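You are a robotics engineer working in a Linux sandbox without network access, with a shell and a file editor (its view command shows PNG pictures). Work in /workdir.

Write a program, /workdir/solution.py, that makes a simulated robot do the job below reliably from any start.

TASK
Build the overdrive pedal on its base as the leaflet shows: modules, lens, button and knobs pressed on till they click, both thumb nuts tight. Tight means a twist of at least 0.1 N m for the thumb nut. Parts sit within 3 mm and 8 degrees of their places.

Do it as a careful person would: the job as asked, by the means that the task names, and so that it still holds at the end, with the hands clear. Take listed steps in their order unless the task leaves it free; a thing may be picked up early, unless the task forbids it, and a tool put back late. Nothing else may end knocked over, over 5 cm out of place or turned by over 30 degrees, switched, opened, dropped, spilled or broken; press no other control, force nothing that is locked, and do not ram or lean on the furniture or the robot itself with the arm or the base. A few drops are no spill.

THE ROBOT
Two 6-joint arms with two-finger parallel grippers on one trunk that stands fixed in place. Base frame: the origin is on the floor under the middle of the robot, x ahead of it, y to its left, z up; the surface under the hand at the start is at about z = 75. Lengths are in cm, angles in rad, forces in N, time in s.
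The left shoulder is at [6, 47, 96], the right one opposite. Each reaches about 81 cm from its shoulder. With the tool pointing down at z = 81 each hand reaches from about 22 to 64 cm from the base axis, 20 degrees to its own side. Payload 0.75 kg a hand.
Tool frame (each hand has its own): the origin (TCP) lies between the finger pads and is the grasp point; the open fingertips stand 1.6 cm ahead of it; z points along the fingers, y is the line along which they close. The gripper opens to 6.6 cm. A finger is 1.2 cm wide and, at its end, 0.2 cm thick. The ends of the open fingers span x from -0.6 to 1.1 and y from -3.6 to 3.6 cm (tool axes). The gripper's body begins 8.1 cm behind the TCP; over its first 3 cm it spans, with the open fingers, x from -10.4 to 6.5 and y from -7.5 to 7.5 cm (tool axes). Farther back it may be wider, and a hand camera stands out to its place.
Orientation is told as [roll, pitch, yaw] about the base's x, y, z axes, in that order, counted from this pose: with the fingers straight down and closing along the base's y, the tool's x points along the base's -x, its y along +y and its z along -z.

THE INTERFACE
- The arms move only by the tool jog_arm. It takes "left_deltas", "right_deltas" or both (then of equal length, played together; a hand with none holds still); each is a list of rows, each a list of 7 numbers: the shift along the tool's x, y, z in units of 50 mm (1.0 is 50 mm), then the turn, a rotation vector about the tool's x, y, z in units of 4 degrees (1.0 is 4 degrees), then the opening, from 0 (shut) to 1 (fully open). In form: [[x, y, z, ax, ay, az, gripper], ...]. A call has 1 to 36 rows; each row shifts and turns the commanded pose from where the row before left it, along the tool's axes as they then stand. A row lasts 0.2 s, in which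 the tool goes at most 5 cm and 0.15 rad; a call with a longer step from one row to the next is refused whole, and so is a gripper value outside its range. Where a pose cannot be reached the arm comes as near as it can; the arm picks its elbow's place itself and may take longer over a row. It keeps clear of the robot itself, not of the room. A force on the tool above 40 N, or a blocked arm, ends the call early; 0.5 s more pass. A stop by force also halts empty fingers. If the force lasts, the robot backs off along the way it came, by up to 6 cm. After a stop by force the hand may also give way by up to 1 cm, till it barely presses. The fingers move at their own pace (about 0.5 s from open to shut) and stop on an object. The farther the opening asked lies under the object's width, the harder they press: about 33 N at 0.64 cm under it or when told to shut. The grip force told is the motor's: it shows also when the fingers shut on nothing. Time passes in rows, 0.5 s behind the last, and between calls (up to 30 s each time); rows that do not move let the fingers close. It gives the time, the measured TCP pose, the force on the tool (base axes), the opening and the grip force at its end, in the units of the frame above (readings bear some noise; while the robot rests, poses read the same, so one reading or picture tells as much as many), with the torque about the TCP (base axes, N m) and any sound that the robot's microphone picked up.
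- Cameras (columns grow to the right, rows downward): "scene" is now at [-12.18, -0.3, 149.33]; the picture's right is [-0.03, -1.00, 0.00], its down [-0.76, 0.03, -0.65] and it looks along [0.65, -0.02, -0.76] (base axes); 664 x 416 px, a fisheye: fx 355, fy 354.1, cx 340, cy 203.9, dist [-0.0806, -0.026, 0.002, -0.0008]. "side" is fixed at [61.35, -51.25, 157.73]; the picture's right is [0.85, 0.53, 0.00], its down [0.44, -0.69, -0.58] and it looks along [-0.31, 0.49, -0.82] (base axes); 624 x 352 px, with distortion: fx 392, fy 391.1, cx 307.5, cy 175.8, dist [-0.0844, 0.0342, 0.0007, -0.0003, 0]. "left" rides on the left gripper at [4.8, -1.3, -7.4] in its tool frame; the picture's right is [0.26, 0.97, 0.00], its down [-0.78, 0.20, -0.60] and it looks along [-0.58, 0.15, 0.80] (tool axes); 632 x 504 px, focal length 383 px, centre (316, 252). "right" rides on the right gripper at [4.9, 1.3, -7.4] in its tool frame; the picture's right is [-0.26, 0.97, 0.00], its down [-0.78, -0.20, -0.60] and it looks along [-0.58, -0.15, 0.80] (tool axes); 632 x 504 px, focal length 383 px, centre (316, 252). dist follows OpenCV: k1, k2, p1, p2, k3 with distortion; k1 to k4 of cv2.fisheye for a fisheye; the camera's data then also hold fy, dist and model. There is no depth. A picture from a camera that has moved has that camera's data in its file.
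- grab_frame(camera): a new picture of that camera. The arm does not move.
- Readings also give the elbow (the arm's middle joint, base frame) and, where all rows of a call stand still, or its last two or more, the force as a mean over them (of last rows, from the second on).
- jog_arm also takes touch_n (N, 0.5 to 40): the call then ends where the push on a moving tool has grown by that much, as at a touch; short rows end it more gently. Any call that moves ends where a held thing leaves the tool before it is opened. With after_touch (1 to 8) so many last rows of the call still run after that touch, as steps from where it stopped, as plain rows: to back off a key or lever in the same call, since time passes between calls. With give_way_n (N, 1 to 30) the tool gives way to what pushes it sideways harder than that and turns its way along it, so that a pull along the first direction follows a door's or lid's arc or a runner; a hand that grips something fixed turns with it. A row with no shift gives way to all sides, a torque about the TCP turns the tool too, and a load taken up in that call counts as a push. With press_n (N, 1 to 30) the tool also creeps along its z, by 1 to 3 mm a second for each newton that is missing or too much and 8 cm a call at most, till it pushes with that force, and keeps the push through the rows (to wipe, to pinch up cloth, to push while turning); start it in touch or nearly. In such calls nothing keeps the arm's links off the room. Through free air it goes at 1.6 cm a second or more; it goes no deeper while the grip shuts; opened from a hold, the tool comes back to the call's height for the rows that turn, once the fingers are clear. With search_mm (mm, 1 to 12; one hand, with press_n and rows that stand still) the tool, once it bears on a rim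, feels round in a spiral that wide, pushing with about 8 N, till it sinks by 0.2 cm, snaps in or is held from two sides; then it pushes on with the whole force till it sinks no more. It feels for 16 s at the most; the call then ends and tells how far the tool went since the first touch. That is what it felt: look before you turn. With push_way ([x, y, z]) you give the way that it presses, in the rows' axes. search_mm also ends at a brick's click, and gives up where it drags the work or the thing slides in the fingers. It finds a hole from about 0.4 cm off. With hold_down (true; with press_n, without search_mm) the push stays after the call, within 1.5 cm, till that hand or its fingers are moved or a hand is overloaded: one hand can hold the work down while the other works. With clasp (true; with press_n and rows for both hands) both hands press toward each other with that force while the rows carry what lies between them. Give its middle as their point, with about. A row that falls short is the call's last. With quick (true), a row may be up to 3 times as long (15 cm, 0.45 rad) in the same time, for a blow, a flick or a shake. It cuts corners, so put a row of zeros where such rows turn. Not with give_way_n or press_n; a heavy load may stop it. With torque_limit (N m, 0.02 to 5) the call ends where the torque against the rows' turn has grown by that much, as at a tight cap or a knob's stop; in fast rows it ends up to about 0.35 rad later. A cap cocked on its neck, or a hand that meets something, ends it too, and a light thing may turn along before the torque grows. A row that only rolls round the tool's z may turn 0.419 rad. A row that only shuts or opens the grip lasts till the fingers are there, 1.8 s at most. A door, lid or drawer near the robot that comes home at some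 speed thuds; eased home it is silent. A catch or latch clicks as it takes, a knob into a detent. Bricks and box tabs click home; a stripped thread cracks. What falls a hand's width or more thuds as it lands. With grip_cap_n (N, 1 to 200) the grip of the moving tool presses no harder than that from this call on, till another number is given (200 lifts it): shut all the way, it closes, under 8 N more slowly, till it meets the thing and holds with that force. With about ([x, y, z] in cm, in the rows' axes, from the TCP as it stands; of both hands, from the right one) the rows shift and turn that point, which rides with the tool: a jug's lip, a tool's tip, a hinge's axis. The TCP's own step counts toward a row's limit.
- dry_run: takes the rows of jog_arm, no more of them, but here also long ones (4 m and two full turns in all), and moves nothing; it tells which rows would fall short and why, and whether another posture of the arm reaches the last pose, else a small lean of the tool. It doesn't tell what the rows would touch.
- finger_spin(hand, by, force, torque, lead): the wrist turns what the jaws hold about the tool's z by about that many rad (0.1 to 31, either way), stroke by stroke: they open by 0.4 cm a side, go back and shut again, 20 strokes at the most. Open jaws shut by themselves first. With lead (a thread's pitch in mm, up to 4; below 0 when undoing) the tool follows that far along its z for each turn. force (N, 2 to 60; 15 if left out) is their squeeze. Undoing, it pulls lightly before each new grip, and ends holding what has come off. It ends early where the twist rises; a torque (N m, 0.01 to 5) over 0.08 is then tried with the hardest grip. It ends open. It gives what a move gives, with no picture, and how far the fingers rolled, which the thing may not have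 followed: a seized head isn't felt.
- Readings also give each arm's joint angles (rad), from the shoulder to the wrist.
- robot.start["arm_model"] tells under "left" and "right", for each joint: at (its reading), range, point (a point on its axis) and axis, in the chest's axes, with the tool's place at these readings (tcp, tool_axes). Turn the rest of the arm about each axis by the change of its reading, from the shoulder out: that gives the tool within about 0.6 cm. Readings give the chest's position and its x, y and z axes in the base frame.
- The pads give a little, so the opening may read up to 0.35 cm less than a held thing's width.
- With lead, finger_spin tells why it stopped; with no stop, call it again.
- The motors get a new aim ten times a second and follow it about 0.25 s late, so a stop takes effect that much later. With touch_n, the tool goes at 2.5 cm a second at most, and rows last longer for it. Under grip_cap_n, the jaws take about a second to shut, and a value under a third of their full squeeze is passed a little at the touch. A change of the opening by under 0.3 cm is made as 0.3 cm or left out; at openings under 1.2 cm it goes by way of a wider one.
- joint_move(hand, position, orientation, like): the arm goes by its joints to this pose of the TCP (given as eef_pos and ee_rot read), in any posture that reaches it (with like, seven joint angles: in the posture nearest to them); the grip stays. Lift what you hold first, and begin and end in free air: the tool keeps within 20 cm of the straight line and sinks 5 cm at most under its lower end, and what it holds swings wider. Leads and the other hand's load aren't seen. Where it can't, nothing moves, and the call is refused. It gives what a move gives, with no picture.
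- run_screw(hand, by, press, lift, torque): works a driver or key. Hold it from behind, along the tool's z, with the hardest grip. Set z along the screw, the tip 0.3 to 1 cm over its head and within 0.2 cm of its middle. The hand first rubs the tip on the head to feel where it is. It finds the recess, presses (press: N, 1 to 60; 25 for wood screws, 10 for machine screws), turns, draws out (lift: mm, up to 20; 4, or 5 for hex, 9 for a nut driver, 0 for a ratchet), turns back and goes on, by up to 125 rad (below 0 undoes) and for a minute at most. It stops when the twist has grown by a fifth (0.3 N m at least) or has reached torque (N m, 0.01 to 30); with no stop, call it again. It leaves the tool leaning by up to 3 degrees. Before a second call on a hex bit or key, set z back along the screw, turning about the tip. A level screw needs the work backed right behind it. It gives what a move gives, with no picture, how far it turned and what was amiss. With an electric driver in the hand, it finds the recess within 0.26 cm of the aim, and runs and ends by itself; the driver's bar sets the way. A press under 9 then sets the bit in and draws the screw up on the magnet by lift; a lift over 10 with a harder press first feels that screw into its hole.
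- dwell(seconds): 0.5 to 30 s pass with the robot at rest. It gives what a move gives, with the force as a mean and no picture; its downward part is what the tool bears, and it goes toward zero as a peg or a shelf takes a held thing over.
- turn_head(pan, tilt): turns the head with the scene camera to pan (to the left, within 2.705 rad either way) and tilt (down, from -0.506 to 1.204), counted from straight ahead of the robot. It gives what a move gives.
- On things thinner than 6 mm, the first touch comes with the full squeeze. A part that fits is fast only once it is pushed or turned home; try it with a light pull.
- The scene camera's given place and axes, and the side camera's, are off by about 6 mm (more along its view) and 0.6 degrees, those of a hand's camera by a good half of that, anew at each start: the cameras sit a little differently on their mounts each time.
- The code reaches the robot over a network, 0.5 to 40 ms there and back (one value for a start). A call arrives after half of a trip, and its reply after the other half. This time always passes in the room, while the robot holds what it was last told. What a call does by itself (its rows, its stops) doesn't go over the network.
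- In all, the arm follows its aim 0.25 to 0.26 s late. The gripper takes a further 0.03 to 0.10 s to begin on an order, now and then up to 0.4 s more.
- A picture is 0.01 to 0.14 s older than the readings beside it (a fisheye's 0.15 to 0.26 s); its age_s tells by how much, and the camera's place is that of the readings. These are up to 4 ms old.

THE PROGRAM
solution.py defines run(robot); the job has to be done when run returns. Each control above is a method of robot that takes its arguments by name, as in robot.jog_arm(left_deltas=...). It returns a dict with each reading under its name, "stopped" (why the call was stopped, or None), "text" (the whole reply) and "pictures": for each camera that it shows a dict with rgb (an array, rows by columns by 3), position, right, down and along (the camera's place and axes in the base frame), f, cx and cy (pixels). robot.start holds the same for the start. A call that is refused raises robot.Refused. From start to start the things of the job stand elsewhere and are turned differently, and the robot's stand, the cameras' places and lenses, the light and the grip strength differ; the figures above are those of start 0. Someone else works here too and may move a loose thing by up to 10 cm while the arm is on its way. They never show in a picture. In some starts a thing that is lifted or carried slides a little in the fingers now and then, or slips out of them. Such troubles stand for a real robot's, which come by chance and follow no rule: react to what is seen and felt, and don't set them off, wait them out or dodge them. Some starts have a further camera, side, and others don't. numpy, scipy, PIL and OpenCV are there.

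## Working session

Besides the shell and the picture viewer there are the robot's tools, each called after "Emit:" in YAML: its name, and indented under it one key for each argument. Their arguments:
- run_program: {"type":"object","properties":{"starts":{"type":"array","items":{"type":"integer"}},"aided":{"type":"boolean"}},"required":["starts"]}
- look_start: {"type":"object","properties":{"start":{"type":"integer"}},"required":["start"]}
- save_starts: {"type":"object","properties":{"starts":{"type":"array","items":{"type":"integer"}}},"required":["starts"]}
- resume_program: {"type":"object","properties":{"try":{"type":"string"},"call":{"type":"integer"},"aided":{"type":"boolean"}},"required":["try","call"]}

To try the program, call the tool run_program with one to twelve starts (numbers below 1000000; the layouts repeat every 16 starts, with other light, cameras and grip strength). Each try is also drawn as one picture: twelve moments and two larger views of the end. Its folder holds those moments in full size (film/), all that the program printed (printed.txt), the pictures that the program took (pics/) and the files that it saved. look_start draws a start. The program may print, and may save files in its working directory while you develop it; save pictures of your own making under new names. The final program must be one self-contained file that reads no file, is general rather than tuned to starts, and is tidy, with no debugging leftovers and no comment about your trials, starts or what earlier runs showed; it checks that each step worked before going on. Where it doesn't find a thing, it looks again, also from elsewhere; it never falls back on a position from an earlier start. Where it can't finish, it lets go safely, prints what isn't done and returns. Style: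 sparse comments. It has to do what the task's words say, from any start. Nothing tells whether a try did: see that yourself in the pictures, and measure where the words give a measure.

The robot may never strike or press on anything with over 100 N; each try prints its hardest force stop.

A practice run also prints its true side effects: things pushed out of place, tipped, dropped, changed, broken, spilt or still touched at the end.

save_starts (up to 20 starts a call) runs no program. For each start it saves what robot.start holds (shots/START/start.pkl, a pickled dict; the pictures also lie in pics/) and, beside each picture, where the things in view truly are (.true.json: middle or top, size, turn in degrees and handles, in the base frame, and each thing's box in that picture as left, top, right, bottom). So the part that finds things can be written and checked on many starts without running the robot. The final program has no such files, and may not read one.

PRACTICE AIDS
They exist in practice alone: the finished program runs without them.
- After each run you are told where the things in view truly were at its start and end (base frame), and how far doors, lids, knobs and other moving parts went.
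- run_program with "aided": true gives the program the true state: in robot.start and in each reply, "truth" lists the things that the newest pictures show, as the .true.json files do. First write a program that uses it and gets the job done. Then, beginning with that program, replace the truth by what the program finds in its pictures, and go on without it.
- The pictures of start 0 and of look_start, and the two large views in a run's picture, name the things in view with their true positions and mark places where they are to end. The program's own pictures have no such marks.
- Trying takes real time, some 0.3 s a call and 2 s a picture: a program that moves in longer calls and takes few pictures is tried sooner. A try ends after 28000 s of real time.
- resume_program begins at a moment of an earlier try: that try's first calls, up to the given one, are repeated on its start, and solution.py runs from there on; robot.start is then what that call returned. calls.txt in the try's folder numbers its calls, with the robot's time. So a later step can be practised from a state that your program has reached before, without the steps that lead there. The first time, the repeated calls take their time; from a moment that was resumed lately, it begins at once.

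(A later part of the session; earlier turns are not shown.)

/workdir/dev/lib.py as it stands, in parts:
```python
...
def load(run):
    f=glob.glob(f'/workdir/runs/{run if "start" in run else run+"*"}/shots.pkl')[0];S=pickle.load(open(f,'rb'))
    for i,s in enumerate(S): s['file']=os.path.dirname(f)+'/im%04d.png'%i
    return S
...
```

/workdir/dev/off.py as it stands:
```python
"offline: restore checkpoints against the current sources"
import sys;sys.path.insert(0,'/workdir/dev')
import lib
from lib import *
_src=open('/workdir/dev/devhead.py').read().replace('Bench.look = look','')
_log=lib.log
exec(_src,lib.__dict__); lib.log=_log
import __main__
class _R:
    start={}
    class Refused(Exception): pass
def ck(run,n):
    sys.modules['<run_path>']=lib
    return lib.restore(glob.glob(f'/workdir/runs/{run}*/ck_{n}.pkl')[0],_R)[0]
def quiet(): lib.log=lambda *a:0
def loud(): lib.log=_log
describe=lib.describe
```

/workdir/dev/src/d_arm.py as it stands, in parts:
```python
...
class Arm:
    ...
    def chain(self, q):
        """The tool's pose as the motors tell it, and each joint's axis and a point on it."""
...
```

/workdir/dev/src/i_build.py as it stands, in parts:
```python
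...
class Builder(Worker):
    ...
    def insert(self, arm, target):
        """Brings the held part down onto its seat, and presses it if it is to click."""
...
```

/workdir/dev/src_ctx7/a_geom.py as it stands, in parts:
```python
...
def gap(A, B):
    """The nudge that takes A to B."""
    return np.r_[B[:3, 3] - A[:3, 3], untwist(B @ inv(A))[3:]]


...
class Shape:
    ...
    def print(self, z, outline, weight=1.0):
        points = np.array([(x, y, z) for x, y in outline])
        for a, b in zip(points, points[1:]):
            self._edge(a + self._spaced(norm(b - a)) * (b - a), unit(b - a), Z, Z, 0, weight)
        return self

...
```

```bash
cd /workdir; W=260 dev/L 037_start26 | awk '/CHECKPOINT 8/{p=1} p' | head -90
```

```text
[1509 c614 p214] CHECKPOINT 8 call 614
[1511 c614 p214] move short spacer left stage 3.0 (46.3,26.2) yaw -25 pitch -0 st 45.4 -> (35.6,-0.3) yaw -60 pitch 0 st 55.8 w 1.2 open 2.4 hold [0.36 0. 1.05] ('T', [45.5, 27.0, 76.7], -134.0, 0)
[1517 c617 p215] sight short spacer 1.04 [-0.27 0.27 0.28 0.05 0.15 0. ] 0.15
[1519 c619 p216] sight short spacer 0.92 [ 0.16 0.37 0.26 -0.01 0.03 0. ] 0.15
[1521 c622 p216] at grip [-0.07 -0.15 -0.33 0.02 -0.06 -0.04]
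[1522 c623 p216] gripped 1.1 1.2 32.7 [-0.67 0.21 -0.48 0.12 0.14 -0.16]
[1525 c625 p217] gauge short spacer 0.79 45.4 [-0.45 -0.04 -0.41 -0.08 0.48 0. ] width 1.1
[1531 c627 p218] gauge short spacer 0.69 43.67 [ 0.01 0.03 -0.01 0. -0.13 0. ] width 1.1
[1535 c629 p218] set down [-0.28 0.69 -0.04 0.18 0.37 0.01]
[1538 c631 p218] move short spacer right final 0.01 (35.6,0.2) yaw 60 pitch 0 st 55.8 -> (42.9,-9.7) yaw 74 pitch 0 st 52.6 w 1.2 open 2.4 hold [0.36 0. 1.05] ('T', [35.2, 0.5, 76.7], -169.0, 0)
[1545 c634 p219] sight short spacer 1.16 [-0.01 -0.28 0.2 -0.05 0.02 0. ] 0.05
[1547 c636 p220] sight short spacer 1.13 [-0.12 -0.03 0.14 0.05 0.01 -0. ] 0.05
[1553 c643 p220] at grip [-1.84 -2.96 -4.14 -0.5 0.29 0.04]
[1554 c644 p220] gripped 1.12 1.2 33.1 [-2.6 -3.39 -4.19 -0.74 0.33 0.11]
[1556 c646 p221] gauge short spacer 0.82 48.06 [-0.73 0.03 0.06 0.02 -0.24 -0. ] width 1.12
[1569 c648 p221] watcher at [30.66 -1.49 91.16] -35.0 35.0 0.49
[1570 c650 p223] locate [0.75 0.53] [47. 8.] 0.8 [258. 695.] moved [ 0.13 -0.12 -0.75] hold [-0.1 -0.11 0.22 -0.09 0.19 0. ]
[1570 c650 p223] near [ 1.39 -1.3 42.51 -0.09 0.14 -0.39] ('T', [42.8, -9.6, 83.4], -155.0, 0)
[1573 c653 p225] locate [0.73 0.45] [47. 7.] 0.78 [276. 695.] moved [0.2 0.55 0.68] hold [ 0. -0.01 -0.01 -0.02 -0.02 0. ]
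[1581 c656 p227] locate [0.74 0.39] [47. 6.] 0.79 [265. 680.] moved [-0.07 0.21 0.25] hold [-0.01 0.01 0.04 -0.01 0.03 0. ]
[1581 c656 p227] PECK [0. 0.] [0. 0. 0.] [ 0.97 0.59 0.67 0.06 -0.4 0.07] ('T', [42.8, -9.4, 82.4], -154.0, 1) [ 0.1 -0.4 7.7]
[1591 c659 p229] locate [0.77 0.34] [47. 7.] 0.79 [278. 679.] moved [-0.09 -0.26 -0.04] hold [ 0.01 0.01 -0.02 -0.02 0.13 0. ]
[1591 c659 p229] PECK [0. 0.] [-0.87 -0.53 0. ] [-1.84 0.35 0.79 0. 0.22 0. ] ('T', [42.5, -9.5, 82.4], -155.0, 0) [-2. -0.3 6.6]
[1601 c662 p231] locate [0.77 0.19] [47. 6.] 0.79 [266. 679.] moved [-0.1 -0.06 0.18] hold [ 0.04 0.01 -0.07 -0.02 -0.01 0. ]
[1601 c662 p231] PECK [0. 0.] [ 0.16 -0.73 0. ] [ 0.43 -0.36 -0.05 0.18 -0.04 -0. ] ('T', [42.8, -9.5, 82.2], -154.0, 1) [-0.2 0.6 1.5]
[1612 c665 p233] locate [0.72 0.3 ] [47. 6.] 0.79 [266. 681.] moved [0.06 0.1 0.06] hold [-0.01 0.01 -0.02 -0.02 0.05 0. ]
[1612 c665 p233] PECK [0. 0.] [-0.02 -0.58 0. ] [ 0.93 0.29 0.85 -0.02 -0.18 0.18] ('T', [42.8, -9.4, 82.4], -154.0, 1) [-1.3 -0.4 5.3]
[1624 c668 p235] locate [0.74 0.28] [47. 7.] 0.79 [271. 680.] moved [-0.32 -0.02 -0.09] hold [-0.01 0.01 0.03 -0.01 0.03 0. ]
[1624 c668 p235] PECK [0.8 0. ] [-0.39 -0.7 0. ] [0.29 1.02 0.98 0.12 0.23 0.11] ('T', [42.7, -9.3, 82.4], -154.0, 1) [-2.3 -1.4 7.5]
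[1636 c671 p237] locate [0.73 0.35] [47. 7.] 0.8 [264. 681.] moved [-0.2 -0.21 -0.3 ] hold [ 0.01 0. 0.04 -0.01 0.01 0. ]
[1636 c671 p237] PECK [0. 0.8] [-0.18 -1.11 0. ] [ 1.48 1.05 0.89 0.03 -0.16 0.19] ('T', [42.9, -9.4, 82.4], -154.0, 1) [-1.8 -1.3 7.6]
[1648 c674 p239] locate [0.76 0.24] [47. 6.] 0.79 [274. 677.] moved [ 0.1 -0.01 0.15] hold [ 0.04 -0. -0.02 -0.02 -0.01 0. ]
[1648 c674 p239] PECK [-0.8 0. ] [-0.78 -1.21 0. ] [-1.28 1.79 0.97 0.37 -0.22 0.13] ('T', [42.6, -9.3, 82.4], -154.0, 1) [-1.6 -0.8 8. ]
[1659 c677 p241] locate [0.71 0.31] [47. 5.] 0.78 [262. 677.] moved [0.33 0.08 0.18] hold [-0.04 0.06 0.03 0.01 0.15 -0. ]
[1659 c677 p241] PECK [-0. -0.8] [-0.58 -1.92 0. ] [ 0.57 0.04 -0.99 -0.09 -0.09 0.05] ('T', [42.8, -9.5, 82.2], -154.0, 1) [0.7 1.5 1.1]
[1670 c680 p243] locate [0.72 0.5 ] [47. 7.] 0.79 [262. 679.] moved [-0.41 0.05 -0.2 ] hold [-0.05 -0.03 0.06 -0.01 0.09 0. ]
[1670 c680 p243] PECK [1.32 0.72] [-0.81 -2.26 0. ] [ 1.35 2.28 0.63 0.48 -0.14 0.05] ('T', [42.9, -9.3, 82.4], -154.0, 1) [ 0.2 -0.1 7.1]
[1680 c683 p245] locate [0.73 0.38] [47. 7.] 0.79 [264. 680.] moved [-0.08 -0.02 -0.27] hold [-0.04 0.04 0.12 0.01 0.13 -0. ]
[1680 c683 p245] PECK [0.04 1.5 ] [-0.83 -2.88 0. ] [ 1.04 1.54 0.66 -0.13 -0.05 0.24] ('T', [42.8, -9.3, 82.4], -154.0, 1) [-0.9 -0.1 7.2]
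[1690 c686 p247] locate [0.69 0.54] [47. 7.] 0.79 [272. 678.] moved [-0.02 0.03 -0.05] hold [-0.08 0.03 0.1 0.02 0.19 -0. ]
[1690 c686 p247] PECK [-1.28 0.78] [-1.23 -2.9 0. ] [-1.41 2.94 0.6 0.12 -0.1 0.03] ('T', [42.6, -9.2, 82.4], -154.0, 1) [-0.3 0.7 5.7]
[1700 c689 p249] locate [0.7 0.49] [47. 6.] 0.79 [269. 676.] moved [0.24 0.03 0.12] hold [ 0. -0.05 0.03 -0.01 -0. 0. ]
[1700 c689 p249] PECK [-1.32 -0.72] [-1.18 -3.76 0. ] [-0.95 1.07 0.52 0.32 -0.21 -0.04] ('T', [42.6, -9.4, 82.4], -154.0, 1) [-0.1 1.3 8.3]
[1708 c692 p251] locate [0.69 0.6 ] [47. 7.] 0.79 [264. 678.] moved [ 0.04 0.04 -0.12] hold [ 0.01 -0.02 0.11 -0. -0.01 0. ]
[1708 c692 p251] PECK [-0.04 -1.5 ] [-1.32 -4.48 0. ] [ 0.14 -0.75 -0.72 0.36 -0.21 0.19] ('T', [42.8, -9.6, 82.3], -154.0, 1) [-0.1 0.3 2.2]
[1716 c695 p253] locate [0.7 0.53] [47. 7.] 0.79 [250. 679.] moved [-0.49 0.06 -0.42] hold [-0.06 -0.02 -0.02 -0. 0.24 0. ]
[1716 c695 p253] PECK [ 1.28 -0.78] [-1.39 -4.78 0. ] [ 1.92 -0.65 0.43 -0.03 -0.28 0.04] ('T', [42.9, -9.6, 82.4], -154.0, 1) [-1.7 -0.9 4.7]
[1716 c695 p253] TROUBLE the short spacer did not go in 
[1727 c699 p254] gauge short spacer 0.82 47.32 [ 0.06 0.02 -0.03 -0.02 -0.25 0. ] width 1.12
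[1732 c702 p254] set down [-3.02 -4.93 -4.74 -0.37 0.3 -0.18]
[1735 c704 p254] move short spacer right final 0.08 (35.9,0.7) yaw 60 pitch -0 st 56.4 -> (42.7,-9.7) yaw 104 pitch 0 st 52.5 w 1.2 open 2.4 hold [0.36 0. 1.05] ('T', [35.7, 1.0, 76.7], -168.0, 0)
[1737 c706 p255] sight short spacer 1.15 [ 0.78 0.03 0.1 -0. 0.02 0. ] 0.05
[1739 c708 p256] sight short spacer 1.14 [-0.04 0.06 0.07 0.02 -0.07 -0. ] 0.05
[1746 c715 p256] at grip [-3.8 -6.01 -6.74 -1.21 0.64 0.05]
[1747 c716 p256] gripped 1.03 1.2 33.4 [ -7.42 -10.97 -14.62 -1.87 1.14 0.06]
[1749 c718 p257] gauge short spacer 0.15 64.93 [-0.58 -0.14 -0.24 -0.04 -0.54 0. ] width 1.03
[1749 c718 p257] REGAUGE short spacer 1.05 [-7.29 0.03 -5.39 -0. 5.75 -0. ] ('T', [36.5, 2.1, 79.7], -169.0, 2)
[1749 c718 p257] gauge short spacer 0.82 62.47 [ 0.81 0.06 -2.17 -0.06 -6.47 0.01] width 1.03
[1760 c720 p257] watcher at [30.66 -1.49 91.16] -35.0 35.0 0.63
[1762 c722 p259] locate [0.84 0.21] [62. 9.] 0.81 [428. 676.] moved [-1.04 -0.93 0.57] hold [ 0.35 0.07 -0.87 0.07 -0.56 -0. ]
[1762 c722 p259] near [ 1.69 3.39 45.67 0.98 -0.09 -0.57] ('T', [42.9, -9.0, 83.6], -126.0, 1)
[1765 c725 p261] locate [0.8 0.14] [63. 5.] 0.8 [437. 695.] moved [0.6 0.24 1.11] hold [ 0.04 0.01 -0.1 0. -0.04 -0. ]
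[1777 c728 p263] locate [0.85 0.2 ] [63. 6.] 0.8 [439. 691.] moved [-0.08 0.11 0.06] hold [ 0.12 0.02 -0.02 -0. 0.06 0. ]
[1777 c728 p263] PECK [0. 0.] [0. 0. 0.] [ 1.97 3.98 2.51 0.32 -0.51 0.05] ('T', [42.9, -9.0, 82.4], -126.0, 1) [-2.5 -1.4 8.9]
[1789 c731 p265] locate [0.8 0.24] [63. 6.] 0.79 [397. 691.] moved [-0.11 -0.38 0.37] hold [ 0.25 0. -0.14 -0.03 0.35 0. ]
[1789 c731 p265] PECK [0. 0.] [-1.77 -3.58 0. ] [ 0.4 1.26 2.64 0.48 -0.71 0.02] ('T', [42.8, -9.2, 82.4], -126.0, 1) [-0.6 0.2 10.5]
[1803 c734 p267] locate [0.82 0.29] [64. 6.] 0.8 [409. 690.] moved [0.04 0.04 0.07] hold [ 0.1 0.01 -0.09 -0.03 0.21 0. ]
[1803 c734 p267] PECK [0. 0.] [-2. -4.29 0. ] [ 0.4 1.26 2.7 0.52 -0.59 -0. ] ('T', [42.8, -9.3, 82.4], -126.0, 1) [-1. -0.8 10.3]
[1816 c737 p269] locate [0.8 0.27] [64. 6.] 0.8 [394. 689.] moved [0.08 0.01 0.19] hold [ 0.08 0. -0.1 -0.03 0.28 0. ]
[1816 c737 p269] PECK [0. 0.] [-2.16 -4.8 0. ] [-0.42 0.95 2.83 0.36 -0.38 -0.01] ('T', [42.7, -9.3, 82.4], -127.0, 1) [-2.6 -1.4 9.3]
[1829 c740 p271] locate [0.81 0.26] [64. 7.] 0.8 [391. 683.] moved [ 0.07 -0.59 -0.11] hold [ 0.06 0.01 -0.04 -0.03 0.22 0. ]
[1829 c740 p271] PECK [0.8 0. ] [-2. -5.18 0. ] [ 0.8 -0.84 -1.17 0.12 -0.16 0.06] ('T', [42.8, -9.4, 82.0], -127.0, 1) [-1.6 -0.8 1.5]
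[1846 c743 p273] locate [0.82 0.23] [64. 5.] 0.79 [392. 688.] moved [ 0.08 -0.25 0.38] hold [ 0.09 0. -0.03 -0.03 0.14 0. ]
[1846 c743 p273] PECK [0. 0.8] [-2. -4.85 0. ] [ 0.16 2.18 2.82 0.48 -0.62 0.03] ('T', [42.7, -9.1, 82.4], -127.0, 1) [-0.6 -0.2 8.9]
[1861 c746 p275] locate [0.83 0.19] [64. 8.] 0.8 [373. 687.] moved [-0.26 -0.52 -0.27] hold [ 0.05 0. -0.03 -0.03 0.19 0. ]
[1861 c746 p275] PECK [-0.8 0. ] [-2.06 -5.4 0. ] [-0.69 0.93 2.96 0.38 -0.47 0.17] ('T', [42.7, -9.2, 82.4], -127.0, 1) [-1.5 -0.9 9.6]
[1873 c749 p277] locate [0.82 0.17] [64. 7.] 0.78 [396. 692.] moved [-0.26 -0.06 -0. ] hold [ 0.07 0. -0.06 -0.04 0.2 0. ]
[1873 c749 p277] PECK [-0. -0.8] [-2.1 -5.77 0. ] [ 0.64 0.78 3.2 0.52 -0.58 0.11] ('T', [42.8, -9.2, 82.4], -127.0, 1) [-0.2 0.6 9.4]
[1886 c752 p279] locate [0.84 0.23] [65. 6.] 0.79 [429. 698.] moved [0.32 0.3 0.37] hold [ 0.05 0.01 -0.09 -0.03 0.09 0. ]
[1886 c752 p279] PECK [1.32 0.72] [-2.36 -6.4 0. ] [ 3.02 0.79 3.16 0.65 -0.75 -0.02] ('T', [43.1, -9.2, 82.4], -127.0, 1) [-0.4 0.5 10. ]
[1899 c755 p281] locate [0.81 0.12] [65. 7.] 0.79 [399. 692.] moved [-0.37 0.03 0.11] hold [ 0.06 0.01 -0.05 -0.04 0.14 0. ]
[1899 c755 p281] PECK [0.04 1.5 ] [-3.04 -6.43 0. ] [ 0.67 1.16 3.07 0.49 -0.41 0.1 ] ('T', [42.8, -9.2, 82.4], -127.0, 1) [-1.2 -1. 9.9]
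[1909 c758 p283] locate [0.82 0.21] [65. 7.] 0.79 [393. 684.] moved [ 0.29 -0.21 -0.17] hold [ 0.02 -0. 0.01 -0.03 0.04 0. ]
[1909 c758 p283] PECK [-1.28 0.78] [-3.29 -6.3 0. ] [ 0.19 -1.01 -0.71 0.35 -0.57 0.23] ('T', [42.8, -9.4, 82.0], -127.0, 1) [-0.2 -0.8 -0.1]
[1920 c761 p285] locate [0.84 0.18] [65. 5.] 0.44 [361. 667.] moved [ 0.4 -0.17 0. ] hold [ 0.12 0.02 0.02 -0.06 0.14 0. ]
[1920 c761 p285] PECK [-1.32 -0.72] [-3.88 -5.58 0. ] [-1.16 -0.53 -0.09 0.4 -0.41 0.33] ('T', [42.6, -9.4, 82.0], -128.0, 1) [0. 0.8 0.5]
[1928 c764 p287] locate [0.86 0.28] [65. 5.] 0.44 [380. 682.] moved [ 0. -0.02 -0.04] hold [ 0.03 0. -0.04 -0.05 0.08 0. ]
[1928 c764 p287] PECK [-0.04 -1.5 ] [-3.94 -5.65 0. ] [-0. -0.96 -0.81 0.26 -0.44 0.25] ('T', [42.7, -9.4, 82.0], -128.0, 1) [0.5 0.3 0.2]
[1940 c767 p289] locate [0.86 0.29] [65. 5.] 0.44 [394. 680.] moved [ 0.19 -0.15 -0.26] hold [ 0.01 -0. 0.04 -0.05 0.04 0. ]
[1940 c767 p289] PECK [ 1.28 -0.78] [-3.95 -5.87 0. ] [ 0.64 -0.94 -0.45 0.51 -0.25 -0.08] ('T', [42.8, -9.4, 82.0], -128.0, 1) [-0.5 0.2 0.9]
```

```bash
cd /workdir; cat > /tmp/t8.py <<'E'
import sys,pickle,numpy as np
np.set_printoptions(precision=3,suppress=True,linewidth=220)
M=pickle.load(open(f'/workdir/runs/{sys.argv[1]}/moves.pkl','rb'))
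M=[m for m in M if m[0]==sys.argv[2]];print(len(M))
for i in range(int(sys.argv[3]),min(int(sys.argv[4]),len(M))):
    n,start,goal,q,aim,side,ns,f,t=M[i];print(i,'aim-q',((aim-q)*1e3).round().astype(int),'short',((goal-q)*1e3).round().astype(int),'side',side.round(1),'q',q,f,ns)
E
python - <<'E'
import pickle,numpy as np
M=pickle.load(open('/workdir/runs/037_start26/moves.pkl','rb'))
M=[m for m in M if m[0]=='right']
for i,m in enumerate(M):
    if abs(m[2]-m[3]).max()>0.009 and i>20: print(i,end=' ')
E
echo; sed -n 625,650p runs/037_start26/calls.txt | cut -c1-200
```

```text
25 28 40 49 50 51 53 63 70 75 76 78 79 80 84 85 86 87 88 89 90 101 105 106 107 108 109 110 111 116 117 118 119 120 121 122 123 124 128 129 130 136 140 141 143 144 145 152 154 156 157 158 165 167 169 170 179 180 181 182 183 184 185 186 188 189 190 195 199 200 201 202 203 204 205 206 207 208 209 210 211 212 213 214 215 216 217 218 219 220 221 222 223 224 225 226 227 228 229 230 231 232 233 236 239 244 245 246 251 252 255 257 258 259 260 261 262 263 264 265 266 267 268 269 270 271 272 273 274 275 276 277 278 279 280 283 284 294 297 299 300 301 304 305 310 312 313 314 315 316 317 318 319 320 321 322 325 328 329 330 332 333 342 344 345 346 347 348 350 351 352 353 355 357 359 360 361 362 363 364 365 366 
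625 1037.3 s grab_frame
626 1042.8 s jog_arm
627 1042.8 s grab_frame
628 1044.8 s jog_arm
629 1046.2 s jog_arm
630 1047.1 s jog_arm
631 1049.5 s jog_arm
632 1054.3 s jog_arm
633 1058.9 s jog_arm
634 1058.9 s grab_frame
635 1060.7 s jog_arm
636 1060.7 s grab_frame
637 1062.3 s jog_arm
638 1063.6 s jog_arm
639 1064.9 s jog_arm
640 1066.3 s jog_arm
641 1067.6 s jog_arm
642 1068.9 s jog_arm
643 1070.3 s jog_arm
644 1071.2 s jog_arm
645 1073.2 s jog_arm
646 1073.2 s grab_frame
647 1076.9 s jog_arm
648 1081.8 s jog_arm
649 1081.8 s grab_frame
650 1081.9 s grab_frame
```

```bash
cd /workdir; python /tmp/t8.py 037_start26 right 100 135
```

```text
367
100 aim-q [14 -9  1 -1 -3 12] short [ 3 -4  2 -3  2  7] side [ 1.  1. -1. -1. -1.  1.] q [ 1.361  0.999  1.182 -1.162  1.082  1.953] [ 0.7 -2.   1.7] 29
101 aim-q [ 16  -4   0 -11 -10  23] short [  4   2   1 -12  -5  17] side [ 1.  1. -1. -1. -1.  1.] q [ 1.362  1.03   1.173 -1.18   1.08   1.978] [-3.2 -5.4  6.2] 7
102 aim-q [15 -4  8  3 -7 12] short [ 2  1 -4  4 -1  4] side [ 1.  1.  1. -1. -1.  1.] q [ 1.363  1.031  1.178 -1.196  1.076  1.99 ] [-0.8 -1.9  3.7] 4
103 aim-q [15 -4 -5 13 -6  7] short [ 2  1 -5  7  0 -2] side [ 1.  1. -1.  1. -1.  1.] q [ 1.364  1.031  1.179 -1.198  1.075  1.997] [ 0.2 -2.7  5. ] 4
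104 aim-q [  7 -37   6   4   0  -1] short [-1 -4 -5 -4  1  0] side [ 0.2 -1.   1.   1.   1.  -1. ] q [ 1.365  0.967  1.206 -1.169  1.084  1.951] [ 0.5  3.  -1.7] 9
105 aim-q [  1 -16   9  -3  -2   4] short [  1  19  -1 -10  -1   5] side [-1. -1.  1.  1.  1. -1.] q [ 0.286 -0.27   2.161  0.011  1.23  -0.09 ] [ 2.   1.5 -0.8] 23
106 aim-q [15 -4 -8 -8 -9 19] short [ 1  0 -5 -8 -3 10] side [ 1.  1. -1. -1. -1.  1.] q [ 1.172  0.331  1.874 -0.666  0.496  1.008] [-1.5 -2.  -0.1] 18
107 aim-q [ 10  -7  -2  10  -2 -14] short [ -4  -3   1   6   4 -16] side [ 1.  1. -1.  1. -1. -1.] q [ 0.437  0.716  1.574  1.05   0.833 -1.968] [-2.  -1.2  0.6] 23
108 aim-q [ -3  -7   9  13  -4 -15] short [ -2  -2   2   8   2 -15] side [-1.   1.   0.6  1.  -1.  -1. ] q [ 0.435  0.749  1.572  1.075  0.817 -2.009] [-0.3  0.8  0.7] 5
109 aim-q [ -1  -6  -2   8  -3 -14] short [  0  -1   2   1  -2 -12] side [-1.  1. -1.  1.  1. -1.] q [ 0.43   0.791  1.544  1.078  0.838 -2.043] [-2.1 -0.5  0.9] 5
110 aim-q [  6 -36  14  14  -1  -7] short [ -1  -2   5  13   0 -13] side [ 0.3 -1.   1.  -1.   1.   1. ] q [ 0.431  0.749  1.544  1.032  0.859 -1.979] [ 1.9  1.  -1.4] 7
111 aim-q [ 2 -9  3 -5 -9 16] short [ 3 -4  5 -8 -3 12] side [-1.  1. -1. -1. -1.  1.] q [ 1.276  0.951  1.186 -0.802  1.332 -1.064] [-0.8 -2.3  1. ] 32
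112 aim-q [13 -3 -1  3 -6 13] short [0 3 0 2 0 7] side [ 1.  1. -1. -1. -1.  1.] q [ 1.279  0.979  1.179 -0.819  1.309 -1.045] [-1.5 -3.7  4.5] 7
113 aim-q [14 -4  8 11 -6 11] short [ 1  2  1  3 -1  4] side [ 1.   1.   0.3  1.  -0.3  1. ] q [ 1.279  0.98   1.178 -0.819  1.309 -1.041] [0.  0.1 5.4] 4
114 aim-q [14 -3 12 12 -7 12] short [1 2 1 4 0 4] side [ 1.  1.  1.  1. -1.  1.] q [ 1.279  0.98   1.179 -0.819  1.309 -1.041] [ 0.1 -1.7  6.3] 4
115 aim-q [  6 -38  12   6  -2   0] short [ 0 -5  1 -3  0  1] side [-0.1 -1.   1.   1.   1.  -1. ] q [ 1.279  0.926  1.188 -0.799  1.343 -1.08 ] [ 0.6  3.2 -1.3] 9
116 aim-q [ -2 -16  10  -1  -4   8] short [-2 19 -2 -9  2 -1] side [-1. -1.  1.  1. -1.  1.] q [ 0.288 -0.267  2.163  0.014  1.224 -0.088] [2.7 0.8 0.3] 25
117 aim-q [ 13  -4  -5 -14  -9  20] short [  0   1  -4 -15  -3  11] side [ 1.  1. -1. -1. -1.  1.] q [ 1.136  0.249  2.003 -0.695  0.436  1.027] [ 0.4 -1.8  0.4] 17
118 aim-q [  6  -4  -6   3   0 -12] short [ -7   0  -4  -2   7 -13] side [ 1.  1. -1.  1. -1. -1.] q [ 0.076  0.53   1.973  1.32   0.699 -2.233] [-1.6  0.7  1.3] 22
119 aim-q [ -7  -3  -5   5   2 -15] short [ -5   1  -1   0   3 -14] side [-1.  1. -1.  1.  1. -1.] q [ 0.07   0.578  1.957  1.349  0.705 -2.288] [-1.9  0.3  1.7] 5
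120 aim-q [ -7   0   0  21  -1 -35] short [ -4   4   4  17   4 -33] side [-1.  1. -1.  1. -1. -1.] q [ 0.07   0.614  1.948  1.378  0.696 -2.321] [-1.   0.6  0.8] 5
121 aim-q [ -7  -2  12  13   4 -28] short [ -3   1   2   7   3 -24] side [-1.  1.  1.  1.  1. -1.] q [ 0.069  0.617  1.951  1.388  0.696 -2.329] [ 0.3 -0.4  0. ] 4
122 aim-q [ -7  -2  12  14   5 -29] short [ -3   0   1   6   3 -23] side [-1.  1.  1.  1.  1. -1.] q [ 0.069  0.617  1.952  1.388  0.695 -2.33 ] [0.9 0.1 0.3] 4
123 aim-q [ -6  -8  12  14   0 -25] short [ -1   1   1   6  -2 -18] side [-1.   0.6  1.   1.   1.  -1. ] q [ 0.067  0.617  1.952  1.389  0.701 -2.335] [0.1 0.  0.3] 4
124 aim-q [ -6  -5  13  15  -4 -23] short [  0  -2   2   5  -1 -14] side [-1.  1.  1.  1. -1. -1.] q [ 0.067  0.62   1.951  1.389  0.7   -2.339] [-0.2  0.7  2.4] 4
125 aim-q [ -6 -24  11   6  -2 -18] short [-1  7 -1 -5  1 -8] side [-1. -1.  1.  1. -1. -1.] q [ 0.067  0.609  1.954  1.4    0.697 -2.345] [ 2.5  0.4 -1.2] 4
126 aim-q [ -6  -2  -2   8   0 -15] short [ 0  0  0  4 -2 -3] side [-1.  1. -1. -1.  1. -1.] q [ 0.067  0.618  1.953  1.389  0.7   -2.35 ] [-2.4  0.5  0.2] 4
127 aim-q [  2 -27  12   8   3  -5] short [ 0  3  1  3  1 -2] side [ 0.1 -1.   1.  -1.   1.   1. ] q [ 0.067  0.56   1.958  1.33   0.711 -2.27 ] [ 2.  -0.4 -2.3] 7
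128 aim-q [  4 -11   2   1 -10  10] short [ 1 -9  4 -4 -7 14] side [ 0.1  1.  -1.  -1.  -1.   1. ] q [ 1.273  0.95   1.191 -0.796  1.33  -1.087] [-0.7 -2.9  0.8] 33
129 aim-q [ -2  -8  15  13 -22   5] short [  3  -4   3   3 -17   7] side [-1.  1.  1.  1. -1.  1.] q [ 1.264  0.962  1.195 -0.791  1.301 -1.081] [-4.2 -1.5 11.3] 6
130 aim-q [ 15 -34  17   9 -20   7] short [  5  -3   4  -1 -13   7] side [ 1. -1.  1.  1. -1.  1.] q [ 1.262  0.96   1.196 -0.785  1.297 -1.082] [ 1.2 -1.3  2.2] 4
131 aim-q [ 16 -31  15   3 -11   9] short [ 5  1  1 -2 -3  8] side [ 1. -1.  1. -1. -1.  1.] q [ 1.262  0.956  1.198 -0.785  1.287 -1.082] [0.8 1.2 1.6] 4
132 aim-q [  1 -36  12   4   1  -1] short [ 4 -5 -2 -7  3  6] side [-1. -1.  1.  1.  1. -1.] q [ 1.258  0.899  1.211 -0.768  1.318 -1.126] [ 1.5  3.2 -1.2] 9
133 aim-q [  7 -12  18   5 -12   5] short [ 0 -6  4 -4 -4  5] side [ 0.2  1.   1.   1.  -1.   0.2] q [0.96  0.761 1.251 0.016 1.129 1.402] [ 1.1 -0.1  2.5] 37
134 aim-q [ 11 -10  12   2  -4   5] short [-1 -2 -3  0  5  1] side [ 1.  1.  1. -1. -1.  1.] q [0.964 0.784 1.268 0.008 1.084 1.422] [ 0.1 -1.3  0.2] 5
```

```bash
cd /workdir; python /tmp/t8.py 037_start26 right 175 225
```

```text
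367
175 aim-q [ -3 -35  -1   6  -3  -2] short [ 1  3  0  2  2 -1] side [-1.  -1.  -1.  -0.2 -0.  -0. ] q [0.973 0.813 1.25  0.001 1.067 0.897] [ 0.6  0.1 -1.5] 4
176 aim-q [ 11 -10   3   7  -5  -7] short [ 1  0  0  0 -3 -1] side [ 0.9  1.  -0.5  1.   1.  -1. ] q [0.972 0.817 1.249 0.003 1.072 0.898] [-0.6 -1.6  1.7] 4
177 aim-q [ 11 -31  10   6  -3  -8] short [ 0 -1  0  0  6 -2] side [ 1.  -0.5  0.4  0.3 -1.  -1. ] q [0.974 0.818 1.249 0.003 1.064 0.899] [1.7 2.3 0.1] 4
178 aim-q [  6 -37  11   6  -3  -6] short [ 0  0 -2  0 -2  1] side [ 0.3 -1.   0.7  0.5  1.  -1. ] q [0.974 0.817 1.251 0.003 1.071 0.896] [ 2.1  3.1 -0.3] 4
179 aim-q [  3 -43   6   3 -12   1] short [  0  -6   7  -1 -10   1] side [-0.1 -1.  -1.  -0.1  1.   0.2] q [0.974 0.789 1.237 0.003 1.124 0.895] [-0.1 -0.3 -2. ] 7
180 aim-q [  8 -20  31   2 -20   3] short [  2 -10  15   0 -11   0] side [ 0.3  1.   1.  -1.  -1.   1. ] q [ 0.881  0.966  0.815 -0.007  1.36  -0.744] [0.3 1.  0.9] 22
181 aim-q [ -3 -49  31   9 -25  -8] short [  0  -9  13   1 -14  -2] side [-1. -1.  1.  1. -1. -1.] q [ 0.874  0.946  0.877  0.016  1.289 -0.759] [ 1.9  2.9 -1.2] 5
182 aim-q [ -3 -37   9   7  -6  -9] short [  0   6 -11  -1   6  -2] side [-1. -1.  1.  1. -1. -1.] q [ 0.852  0.716  1.355  0.105  0.747 -0.844] [ 1.9  2.6 -1.6] 7
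183 aim-q [  5 -47  12   6 -13   2] short [-1 -7  9  3 -7  0] side [ 0.3 -1.  -1.  -0.3  1.   1. ] q [ 0.876  0.93   0.862  0.007  1.319 -0.757] [ 0.3 -0.7 -2. ] 7
184 aim-q [ -8 -17   4  -1   4   5] short [ -4  25 -15  -3  16   2] side [-1. -1.  1. -1. -1.  1.] q [ 0.295 -0.284  2.18   0.     1.213 -0.076] [ 2.4  1.1 -0.1] 21
185 aim-q [  7  -8  -6  17  -7 -21] short [ -4   4 -10   9   3 -14] side [ 1.  1. -1.  1. -1. -1.] q [ 0.906  0.334  1.75   0.29   0.477 -0.51 ] [-2.4 -2.3 -0.2] 15
186 aim-q [ -6 -16   2  -2   9  -2] short [ -2  23 -14  -5  15  -3] side [-1. -1.  1. -1.  1.  1.] q [ 0.285 -0.282  2.183  0.003  1.218 -0.076] [ 0.6  0.6 -0.1] 15
187 aim-q [  8 -15   4   5  -7  -3] short [-1 -5  4  3 -3  6] side [ 1.  1. -1. -1.  1. -1.] q [ 1.025  0.921  0.954 -0.005  1.266 -0.094] [-2.7 -3.3  1. ] 19
188 aim-q [ -3 -22  19  10 -17   2] short [  1 -10   5   1  -9   0] side [-1.  1.  1.  1. -1.  1.] q [ 1.023  0.954  0.953 -0.002  1.248 -0.088] [-1.3 -2.5  0.3] 5
189 aim-q [  7 -24  28   8 -25  -4] short [  1 -10  13  -1 -14  -1] side [ 0.6  1.   1.   1.  -1.  -0. ] q [ 1.022  0.974  0.954  0.003  1.223 -0.087] [-1.8 -1.  -0.1] 4
190 aim-q [ 10 -52  31   2 -19  -3] short [  1 -11  13   0  -7   5] side [ 1. -1.  1. -1. -1. -1.] q [ 1.023  0.974  0.954  0.001  1.216 -0.093] [ 2.   3.7 -0.6] 4
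191 aim-q [ 10 -47  22   6  -9   2] short [ 1 -4  2  4  5  1] side [ 1. -1.  1. -1. -1.  1.] q [ 1.023  0.967  0.966 -0.003  1.205 -0.089] [ 2.1  2.7 -0.5] 4
192 aim-q [ 10 -47  21  12  -6   3] short [ 1 -3  1  2  1  1] side [ 1. -1.  1.  1.  1.  1.] q [ 1.023  0.966  0.967 -0.001  1.21  -0.089] [ 3.   3.2 -1.8] 4
193 aim-q [ 10 -47  21  11  -6   3] short [ 1 -2  1  1  1  1] side [ 1. -1.  1.  1.  1.  1.] q [ 1.023  0.965  0.967 -0.     1.21  -0.089] [ 1.9  3.  -1.4] 4
194 aim-q [  9 -45  20  10 -10   3] short [-1  0 -1 -1 -4  0] side [ 1. -1.  1.  1.  1.  1.] q [ 1.024  0.963  0.969  0.002  1.214 -0.088] [ 0.7  2.4 -1. ] 4
195 aim-q [ -3 -41  20   4 -19  -3] short [ 1  0 15  0 -6 -1] side [-1.  -0.7 -1.  -0.8 -1.  -0.1] q [ 1.023  0.963  0.952  0.002  1.215 -0.088] [-0.5 -1.2 -0.8] 4
196 aim-q [  3 -48  13   7  -8   0] short [-1 -3  6  0  0  0] side [ 0.1 -1.  -1.  -0.1  1.   0.5] q [ 1.023  0.936  0.936  0.003  1.252 -0.088] [ 0.6  0.9 -1.3] 7
197 aim-q [ -1 -16  18   7  -9  -8] short [ 3  2 -5  0  6 -3] side [-1.  1.  1.  0. -1. -1.] q [ 0.802  0.727  1.164  0.005  1.234 -0.555] [0.3 1.7 1.2] 15
198 aim-q [ 10 -15  17   4  -7  -6] short [ 0  3 -4  0  6  1] side [ 1.  1.  1. -1. -1. -1.] q [ 0.806  0.73   1.18   0.004  1.208 -0.558] [0.5 0.1 1.1] 6
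199 aim-q [ -5 -35  67  10 -37   2] short [ -2 -17  47   0 -26   1] side [-1.   1.   1.   1.  -1.   0.6] q [ 1.026  0.932  0.946 -0.002  1.223 -0.089] [0.2 0.5 0.4] 15
200 aim-q [ -6 -30  53  11 -27  -2] short [ -2 -11  31   1 -13   0] side [-1.   1.   1.   1.  -1.   0.2] q [ 1.025  0.96   0.949 -0.002  1.199 -0.089] [-0.2  0.5  1.2] 9
201 aim-q [ -6 -59  62   9 -41  -6] short [ -2 -12  38  -1 -25   0] side [-1.  -1.   1.   1.  -1.  -0.8] q [ 1.025  0.96   0.942  0.     1.212 -0.089] [-0.2  0.1 -0.3] 4
202 aim-q [ -5 -61  66   6 -36  -2] short [  0 -11  39   2 -19   3] side [-1.  -1.   1.  -1.  -1.  -0.7] q [ 1.023  0.96   0.94  -0.003  1.205 -0.092] [ 1.6  3.5 -1.5] 4
203 aim-q [  5 -72  58  10 -34  -2] short [  0 -21  46   2 -22   0] side [ 0.4 -1.  -1.   0.1  1.  -0.1] q [ 1.023  0.941  0.844 -0.007  1.304 -0.092] [ 0.  -0.1 -1.4] 9
204 aim-q [ -5 -45  75  11 -40  -4] short [ -1 -23  45   1 -26   0] side [-1.   1.   1.   1.   1.  -0.4] q [ 1.023  0.972  0.842 -0.003  1.331 -0.093] [1.7 1.6 1.2] 4
205 aim-q [ -6 -42  79  14 -44  -7] short [ -1 -19  47   4 -23  -1] side [-1.  1.  1.  1. -1. -1.] q [ 1.022  0.995  0.846 -0.003  1.297 -0.093] [0.5 0.2 0.7] 5
206 aim-q [ -6 -39  69  11 -35   1] short [ -1  -2  35  -1 -12   1] side [-1.  -0.   1.   1.  -1.   0.6] q [ 1.021  0.997  0.868  0.     1.255 -0.093] [0.4 0.8 0.5] 5
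207 aim-q [ -4 -54  76   8 -41   4] short [  1  -3  41   3 -16   2] side [-1. -1.  1. -1. -1.  1.] q [ 1.019  0.997  0.862 -0.004  1.26  -0.094] [-0.2  1.  -0.2] 4
208 aim-q [  6 -53  66   9 -37   1] short [ -4  -3  31  -3 -10  -2] side [ 1. -1.  1.  1. -1.  1.] q [ 1.025  0.997  0.872  0.002  1.253 -0.091] [ 0.5  1.  -0.3] 4
209 aim-q [ -6 -54  62   9 -30  -5] short [ 0 -3 26  3 -2  1] side [-1. -1.  1. -1. -1. -1.] q [ 1.021  0.997  0.877 -0.005  1.245 -0.093] [ 0.8  3.5 -1.5] 4
210 aim-q [ -5 -53  60  14 -29   3] short [ 0 -2 24  2  0  1] side [-0.9 -1.   1.   1.  -1.   1. ] q [ 1.021  0.996  0.879 -0.003  1.244 -0.093] [2.3 2.8 0.4] 4
211 aim-q [ -4 -53  64  13 -36   4] short [ 0 -2 28  2 -8  1] side [-0.8 -1.   1.   1.  -0.5  1. ] q [ 1.021  0.996  0.875 -0.002  1.252 -0.093] [ 1.9  3.2 -0.6] 4
212 aim-q [ -4 -52  61  10 -29   3] short [ 1 -1 25 -2  0  0] side [-0.9 -1.   1.   1.  -1.   1. ] q [ 1.02   0.995  0.878  0.001  1.244 -0.093] [1.2 3.  0.1] 4
213 aim-q [  2 -73  62  11 -35   1] short [ -1 -22  47   2 -13   1] side [ 0.2 -1.  -1.  -0.   1.   0.2] q [ 1.021  0.995  0.778 -0.002  1.317 -0.093] [ 0.8  0.8 -2. ] 7
214 aim-q [ -4 -29  54  11 -29 -14] short [-2 -6 18 -1  1 -8] side [-0.5  1.   1.   1.  -1.  -1. ] q [ 0.812  0.726  1.152  0.02   1.232 -1.072] [-0.1  0.6  1.8] 17
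215 aim-q [  4 -26  47   5 -21  -9] short [-4 -3 11 -1  8 -1] side [ 1.  1.  1. -1. -1. -1.] q [ 0.819  0.738  1.157  0.01   1.211 -1.075] [0.3 0.4 1.4] 7
216 aim-q [ -4 -49  99  14 -55  -2] short [  2 -26  63   2 -28   6] side [-1.  1.  1.  1. -1. -1.] q [ 1.023  0.972  0.866 -0.011  1.234 -0.092] [ 0.  -0.3  1.5] 17
217 aim-q [  8 -59  88  10 -47   6] short [  1  -9  52  -2 -17   4] side [ 1. -1.  1.  1. -1.  1.] q [ 1.023  0.978  0.89  -0.007  1.187 -0.087] [ 1.1  3.4 -0.3] 9
218 aim-q [  9 -62  96  10 -53   4] short [  1 -10  60   4 -21   1] side [ 1. -1.  1. -1. -1.  1.] q [ 1.025  0.979  0.881 -0.014  1.191 -0.084] [1.8 2.4 1. ] 4
219 aim-q [  9 -61  94  12 -52   4] short [  1  -9  58   0 -19   0] side [ 1. -1.  1.  1. -1.  1.] q [ 1.025  0.977  0.883 -0.009  1.189 -0.083] [2.1 2.  0.1] 4
220 aim-q [  4 -87 123   7 -71   1] short [  0 -34 108  -4 -44   6] side [ 0.3 -1.  -1.   0.3  1.  -0.8] q [ 1.025  0.991  0.68  -0.005  1.328 -0.09 ] [-1.3 -1.   0. ] 9
221 aim-q [ -4 -78  96  11 -57  -1] short [  2 -25  60  -1 -25   5] side [-1. -1.  1.  1. -1. -1.] q [ 1.019  0.902  0.973  0.006  1.119 -0.1  ] [ 1.6  4.5 -0.3] 5
222 aim-q [  4 -40  80  10 -44   5] short [  1 -19  44   3 -11   1] side [ 0.2  1.   1.  -1.  -1.   1. ] q [ 1.019  0.922  0.995  0.001  1.075 -0.096] [0.5 1.4 0.8] 7
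223 aim-q [  9 -41  82  11 -45   5] short [  0 -19  45  -1 -12   0] side [ 1.  1.  1.  1. -1.  1.] q [ 1.019  0.949  0.993  0.006  1.052 -0.095] [0.3 0.7 1.1] 5
224 aim-q [ 10 -71  83   7 -47   5] short [  1 -19  47   0 -14   1] side [ 1. -1.  1. -1. -1.  1.] q [ 1.019  0.948  0.992  0.005  1.053 -0.095] [ 1.7  1.6 -1.3] 4
```

```bash
cd /workdir; cat > /tmp/t9.py <<'E'
import sys;sys.path.insert(0,'/workdir/dev')
from off import *
import pickle
np.set_printoptions(precision=1,suppress=True,linewidth=220)
b=ck(sys.argv[1],0)
arm=[a for a in b.arms if a.name==sys.argv[2]][0]
M=pickle.load(open(f'/workdir/runs/{sys.argv[1]}/moves.pkl','rb'))
M=[m for m in M if m[0]==sys.argv[2]];print(len(M))
for i in range(int(sys.argv[3]),min(int(sys.argv[4]),len(M)),int(sys.argv[5])):
    n,start,goal,q,aim,side,ns,f,t=M[i]
    A=arm.chain(q+arm.SAG+side*arm.FRICTION)[0];B=arm.chain(aim)[0]
    jump=abs(start-M[i-1][3]).max()>0.002
    print(i,'*' if jump else ' ',A[:3,3],gap(A,B)*np.repeat((10,1e3),3),ns)
E
python /tmp/t9.py 037_start26 right 140 235 1
```

```text
367
140   [42.3 -2.6 81.4] [ -3.1   3.4   8.2  20.  -13.6   7.5] 27
141   [43.1 -2.5 82.4] [-1.7  0.1  6.3 13.9 -4.3  0. ] 5
142   [42.7 -3.  82.7] [ -1.1   1.2   7.2  19.3 -11.    2.4] 6
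143 * [43.  -1.9 84.5] [-3.1  1.8  8.2 18.6 -9.6  1.8] 7
144   [43.  -4.7 83. ] [-2.7  0.9  4.2 10.4 -0.1  0.7] 39
145   [42.8 -3.9 81.9] [-4.4  1.4  3.3  8.6  0.9  7.8] 5
146   [43.3 -4.3 80.4] [-2.1  0.5  3.3  8.4 -1.8  0.9] 5
147   [43.2 -4.3 80.4] [-1.6  0.3  3.1  7.4 -1.6 -0.1] 4
148   [43.2 -4.4 80.3] [-2.2  1.6  4.2  8.9 -5.1  1.1] 4
149   [42.7 -4.  80.3] [-3.4  2.5  4.2  9.2 -5.2  5.1] 4
150   [42.9 -4.1 80.3] [-2.4  1.6  4.3  9.5 -5.2  3.5] 4
151 * [43.2 -3.9 83.2] [-2.4  1.8  7.3 12.8 -7.2  5.7] 7
152   [ 35.8 -19.5  79.4] [-1.9 -0.6  0.6  5.1 -7.1  6.4] 39
153   [ 36.  -19.5  77.8] [-2.  -0.5  0.7  5.6 -6.6  3.9] 9
154   [ 36.  -19.6  77.7] [-3.  -0.5  0.8  5.6  6.4 -0.1] 4
155   [ 36.  -19.6  77.7] [-3.7 -0.3  0.6  7.2  4.   3.2] 4
156 * [ 35.7 -19.5  81.7] [-3.6  0.8 -0.1  1.8  6.3  6.8] 9
157   [ 35.3 -17.5  79.8] [-1.3  1.8  2.6 14.1 -9.2  2.1] 31
158   [ 35.1 -17.3  78.3] [-2.9  1.4  2.4 12.8 -4.8  5.3] 5
159   [ 35.3 -17.3  77. ] [-1.9 -0.2  2.2  7.7  0.2  2.2] 5
160   [ 35.8 -17.1  78.1] [-2.1  0.9  3.9  6.6 -0.5  0.5] 4
161   [ 35.5 -16.9  77.3] [-3.   1.8  2.9  5.1  3.   6.8] 4
162   [ 35.8 -16.4  78.4] [-3.2  1.9  4.3 10.1  1.4 11.6] 4
163   [ 35.5 -16.7  78.1] [-2.9  1.3  3.8  6.4  2.5  8.1] 4
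164 * [ 35.2 -16.9  80.1] [-2.2  0.7  4.6  7.9 -3.9  6.2] 7
165   [33.5 -4.2 78.5] [-3.3  2.   4.2 13.3  2.  10.4] 31
166   [33.7 -3.4 77.7] [-3.9  1.9  2.1 10.7  3.7  5.4] 7
167   [33.7 -3.3 77.7] [-4.1  1.7  2.3 12.5  3.9  5.8] 4
168   [33.7 -3.2 77.7] [-4.1  0.8  2.5  6.2  4.1  4.8] 4
169 * [33.8 -3.6 81.4] [-2.2  0.9  5.6 16.1 -1.4  0.6] 9
170   [35.6 -3.9 80.5] [-1.6  0.9  4.2 11.5  1.8  4.2] 18
171   [35.3 -3.8 78.8] [-2.9  1.9  4.7 14.9 -3.2  6.9] 5
172   [35.5 -4.  77.4] [-1.5  1.5  5.5 12.2 -1.7  4.3] 5
173   [35.6 -2.9 79.2] [-2.1  2.9  8.1 19.5 -4.2  5.9] 4
174   [35.7 -3.5 78.8] [-0.7  1.2  7.5 14.7 -4.1  0.8] 4
175   [36.2 -3.2 79.4] [-1.7  1.1  6.  11.1 -0.8  0.5] 4
176   [35.4 -3.5 77.9] [-3.9  2.7  4.4 10.7 -1.4  8.8] 4
177   [35.5 -3.1 78.6] [-3.9  1.7  6.5  8.6 -0.4  9.1] 4
178   [35.5 -3.4 78.9] [-2.4  2.4  7.  13.7 -3.8  5. ] 4
179   [35.7 -3.3 81. ] [-1.6  2.2  8.5 20.  -9.5  1.9] 7
180   [42.6 -2.9 81.6] [-3.7  2.4  5.9 13.1 -6.3  6.1] 22
181   [43.  -2.7 82.3] [ -0.9   1.8   9.1  22.4 -11.    4.3] 5
182   [42.7 -3.2 82.5] [-0.3  1.6  8.4 13.6 -8.8  3.8] 7
183 * [43.  -2.4 84. ] [-2.3  2.5 10.  20.5 -8.1  2.7] 7
184   [ 31.3 -39.5  97.3] [-1.5 -1.2 -1.1 -2.2  9.4 -5.2] 21
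185   [36.5 -3.5 91.5] [-2.   1.6  6.  13.6 -7.2  8.6] 15
186   [ 31.1 -39.8  97.2] [-1.1 -0.7 -0.5 -2.7  8.7  3.7] 15
187   [35.2  1.2 80.5] [-2.7  2.2  6.9 15.5 -1.4  1.8] 19
188   [35.3  0.5 78.3] [-0.4  3.1  9.9 24.7 -6.6 -0.2] 5
189   [35.   0.8 77.1] [-2.4  3.6  8.8 24.4 -8.5  7. ] 4
190   [35.3  1.3 78.4] [-3.1  2.5 10.7 21.  -7.7  3.6] 4
191   [35.3  1.3 78.5] [-4.   2.9 10.5 18.1 -1.7  3.7] 4
192   [35.1  1.2 78.6] [-4.1  3.2 10.4 19.3 -1.1  2.5] 4
193   [35.1  1.2 78.6] [-4.   3.2 10.6 19.3 -1.5  2.6] 4
194   [35.   1.2 78.6] [-2.7  3.6 10.2 22.2 -5.   2.7] 4
195   [36.   1.6 79.3] [-2.1 -0.3  6.  13.3 -1.9  1.5] 4
196 * [35.8  1.9 81.5] [-2.4  1.1 10.3 17.8 -3.2  1.4] 7
197   [43.1 -9.  84.7] [-3.1  1.7  6.7 13.6 -3.6  6.8] 15
198   [42.6 -8.5 84.2] [-3.8  1.9  6.  10.9 -2.4  6.3] 6
199 * [35.7  1.5 79.7] [-4.3 -4.4  3.5 11.9  1.5 -3. ] 15
200   [35.7  1.4 78.1] [-3.2 -3.2  5.2 11.6  2.8 -2.3] 9
201   [35.9  1.8 79.6] [-2.1 -2.7  5.9 19.9 -4.7 -0.6] 4
202   [36.2  1.8 79.6] [-3.6 -3.7  6.  15.3 -0.6 -3. ] 4
203 * [36.6  3.  84. ] [-5.4 -1.8 10.3 22.4 -3.   3.5] 9
204   [36.   1.5 80.5] [-3.2 -2.9  7.3 21.1 -2.8 -0.9] 4
205   [36.1  1.7 79. ] [-4.4 -4.1  4.4 16.3  3.9 -1.4] 5
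206   [36.3  2.  79. ] [-4.6 -5.8 -1.   2.7  8.1 -3.7] 5
207   [36.7  2.1 79.8] [-5.8 -5.3 -1.4  5.5  8.1 -3.4] 4
208   [35.7  2.5 79.5] [-4.6 -4.1  1.3  7.5  2.6  0.9] 4
209   [36.6  2.1 79.4] [-4.1 -4.4  2.7  7.9  6.9 -2.2] 4
210   [36.4  2.1 79.4] [-4.3 -4.   2.8  8.5  7.8 -5. ] 4
211   [36.4  2.1 79.5] [-4.2 -3.7  1.7 11.5  5.8 -5.1] 4
212   [36.4  2.2 79.4] [-4.5 -4.4  2.1  5.6  6.1 -3.2] 4
213 * [37.   3.6 82.8] [-4.3 -2.2 10.1 21.6 -0.4 -1.5] 7
214   [42.6 -8.  85.1] [-5.  -3.9  2.9 11.8 -0.1  5.8] 17
215   [42.4 -7.6 84.3] [-4.9 -4.   3.3  7.6  1.6  2.7] 7
216 * [36.8  2.6 79.8] [-6.5 -6.   2.4 14.3  4.6 -4.2] 17
217   [36.5  3.4 80.2] [-8.  -6.1 -1.5  3.7  6.8 -1.6] 9
218   [36.7  3.4 80.4] [-9.2 -6.3 -2.8  5.9 10.   0.2] 4
219   [36.6  3.5 80.4] [-8.7 -6.2 -2.4  5.4  7.8  0.5] 4
220 * [37.9  5.5 86.2] [-7.  -6.8 -0.6  9.5  2.  -2.1] 9
221   [37.1  3.2 82.2] [-5.9 -5.6  6.8 23.1 -3.6 -5. ] 5
222   [36.7  2.9 79.1] [-7.4 -5.   3.  13.2  5.6 -4. ] 7
223   [36.4  3.1 77.7] [-7.6 -4.8  3.3 12.1  2.4 -1.7] 5
224   [36.7  3.5 79.1] [-7.6 -3.6  7.1 19.2 -1.  -0.7] 4
225   [36.7  3.5 79.1] [-7.9 -3.7  7.5 15.2  1.2  0.6] 4
226   [36.6  3.5 79.3] [-7.4 -3.5  6.2 19.9  0.4  1.4] 4
227   [37.2  3.4 79.4] [-6.3 -6.1  5.5 13.   2.2 -4.1] 4
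228   [36.9  3.5 79.3] [-7.1 -4.9  6.2 15.6  1.9 -5.1] 4
229   [36.7  3.5 79.3] [-7.7 -3.7  6.9 16.7  1.  -0.5] 4
230 * [38.   5.4 83.4] [-6.6 -4.9  7.6 20.1 -3.3 -1.8] 7
231 * [34.2 -0.7 78.2] [-1.7  1.   7.2 11.8  7.2  7.9] 9
232   [37.2  3.3 79.8] [-0.6 -0.4  2.1  8.9  4.3  3.8] 18
233   [36.9  3.5 78.3] [-2.  -0.  -1.4 -0.8  7.1  8.4] 4
234   [36.8  3.4 78.3] [-3.2  0.7 -2.2  2.9  9.  10. ] 4
```

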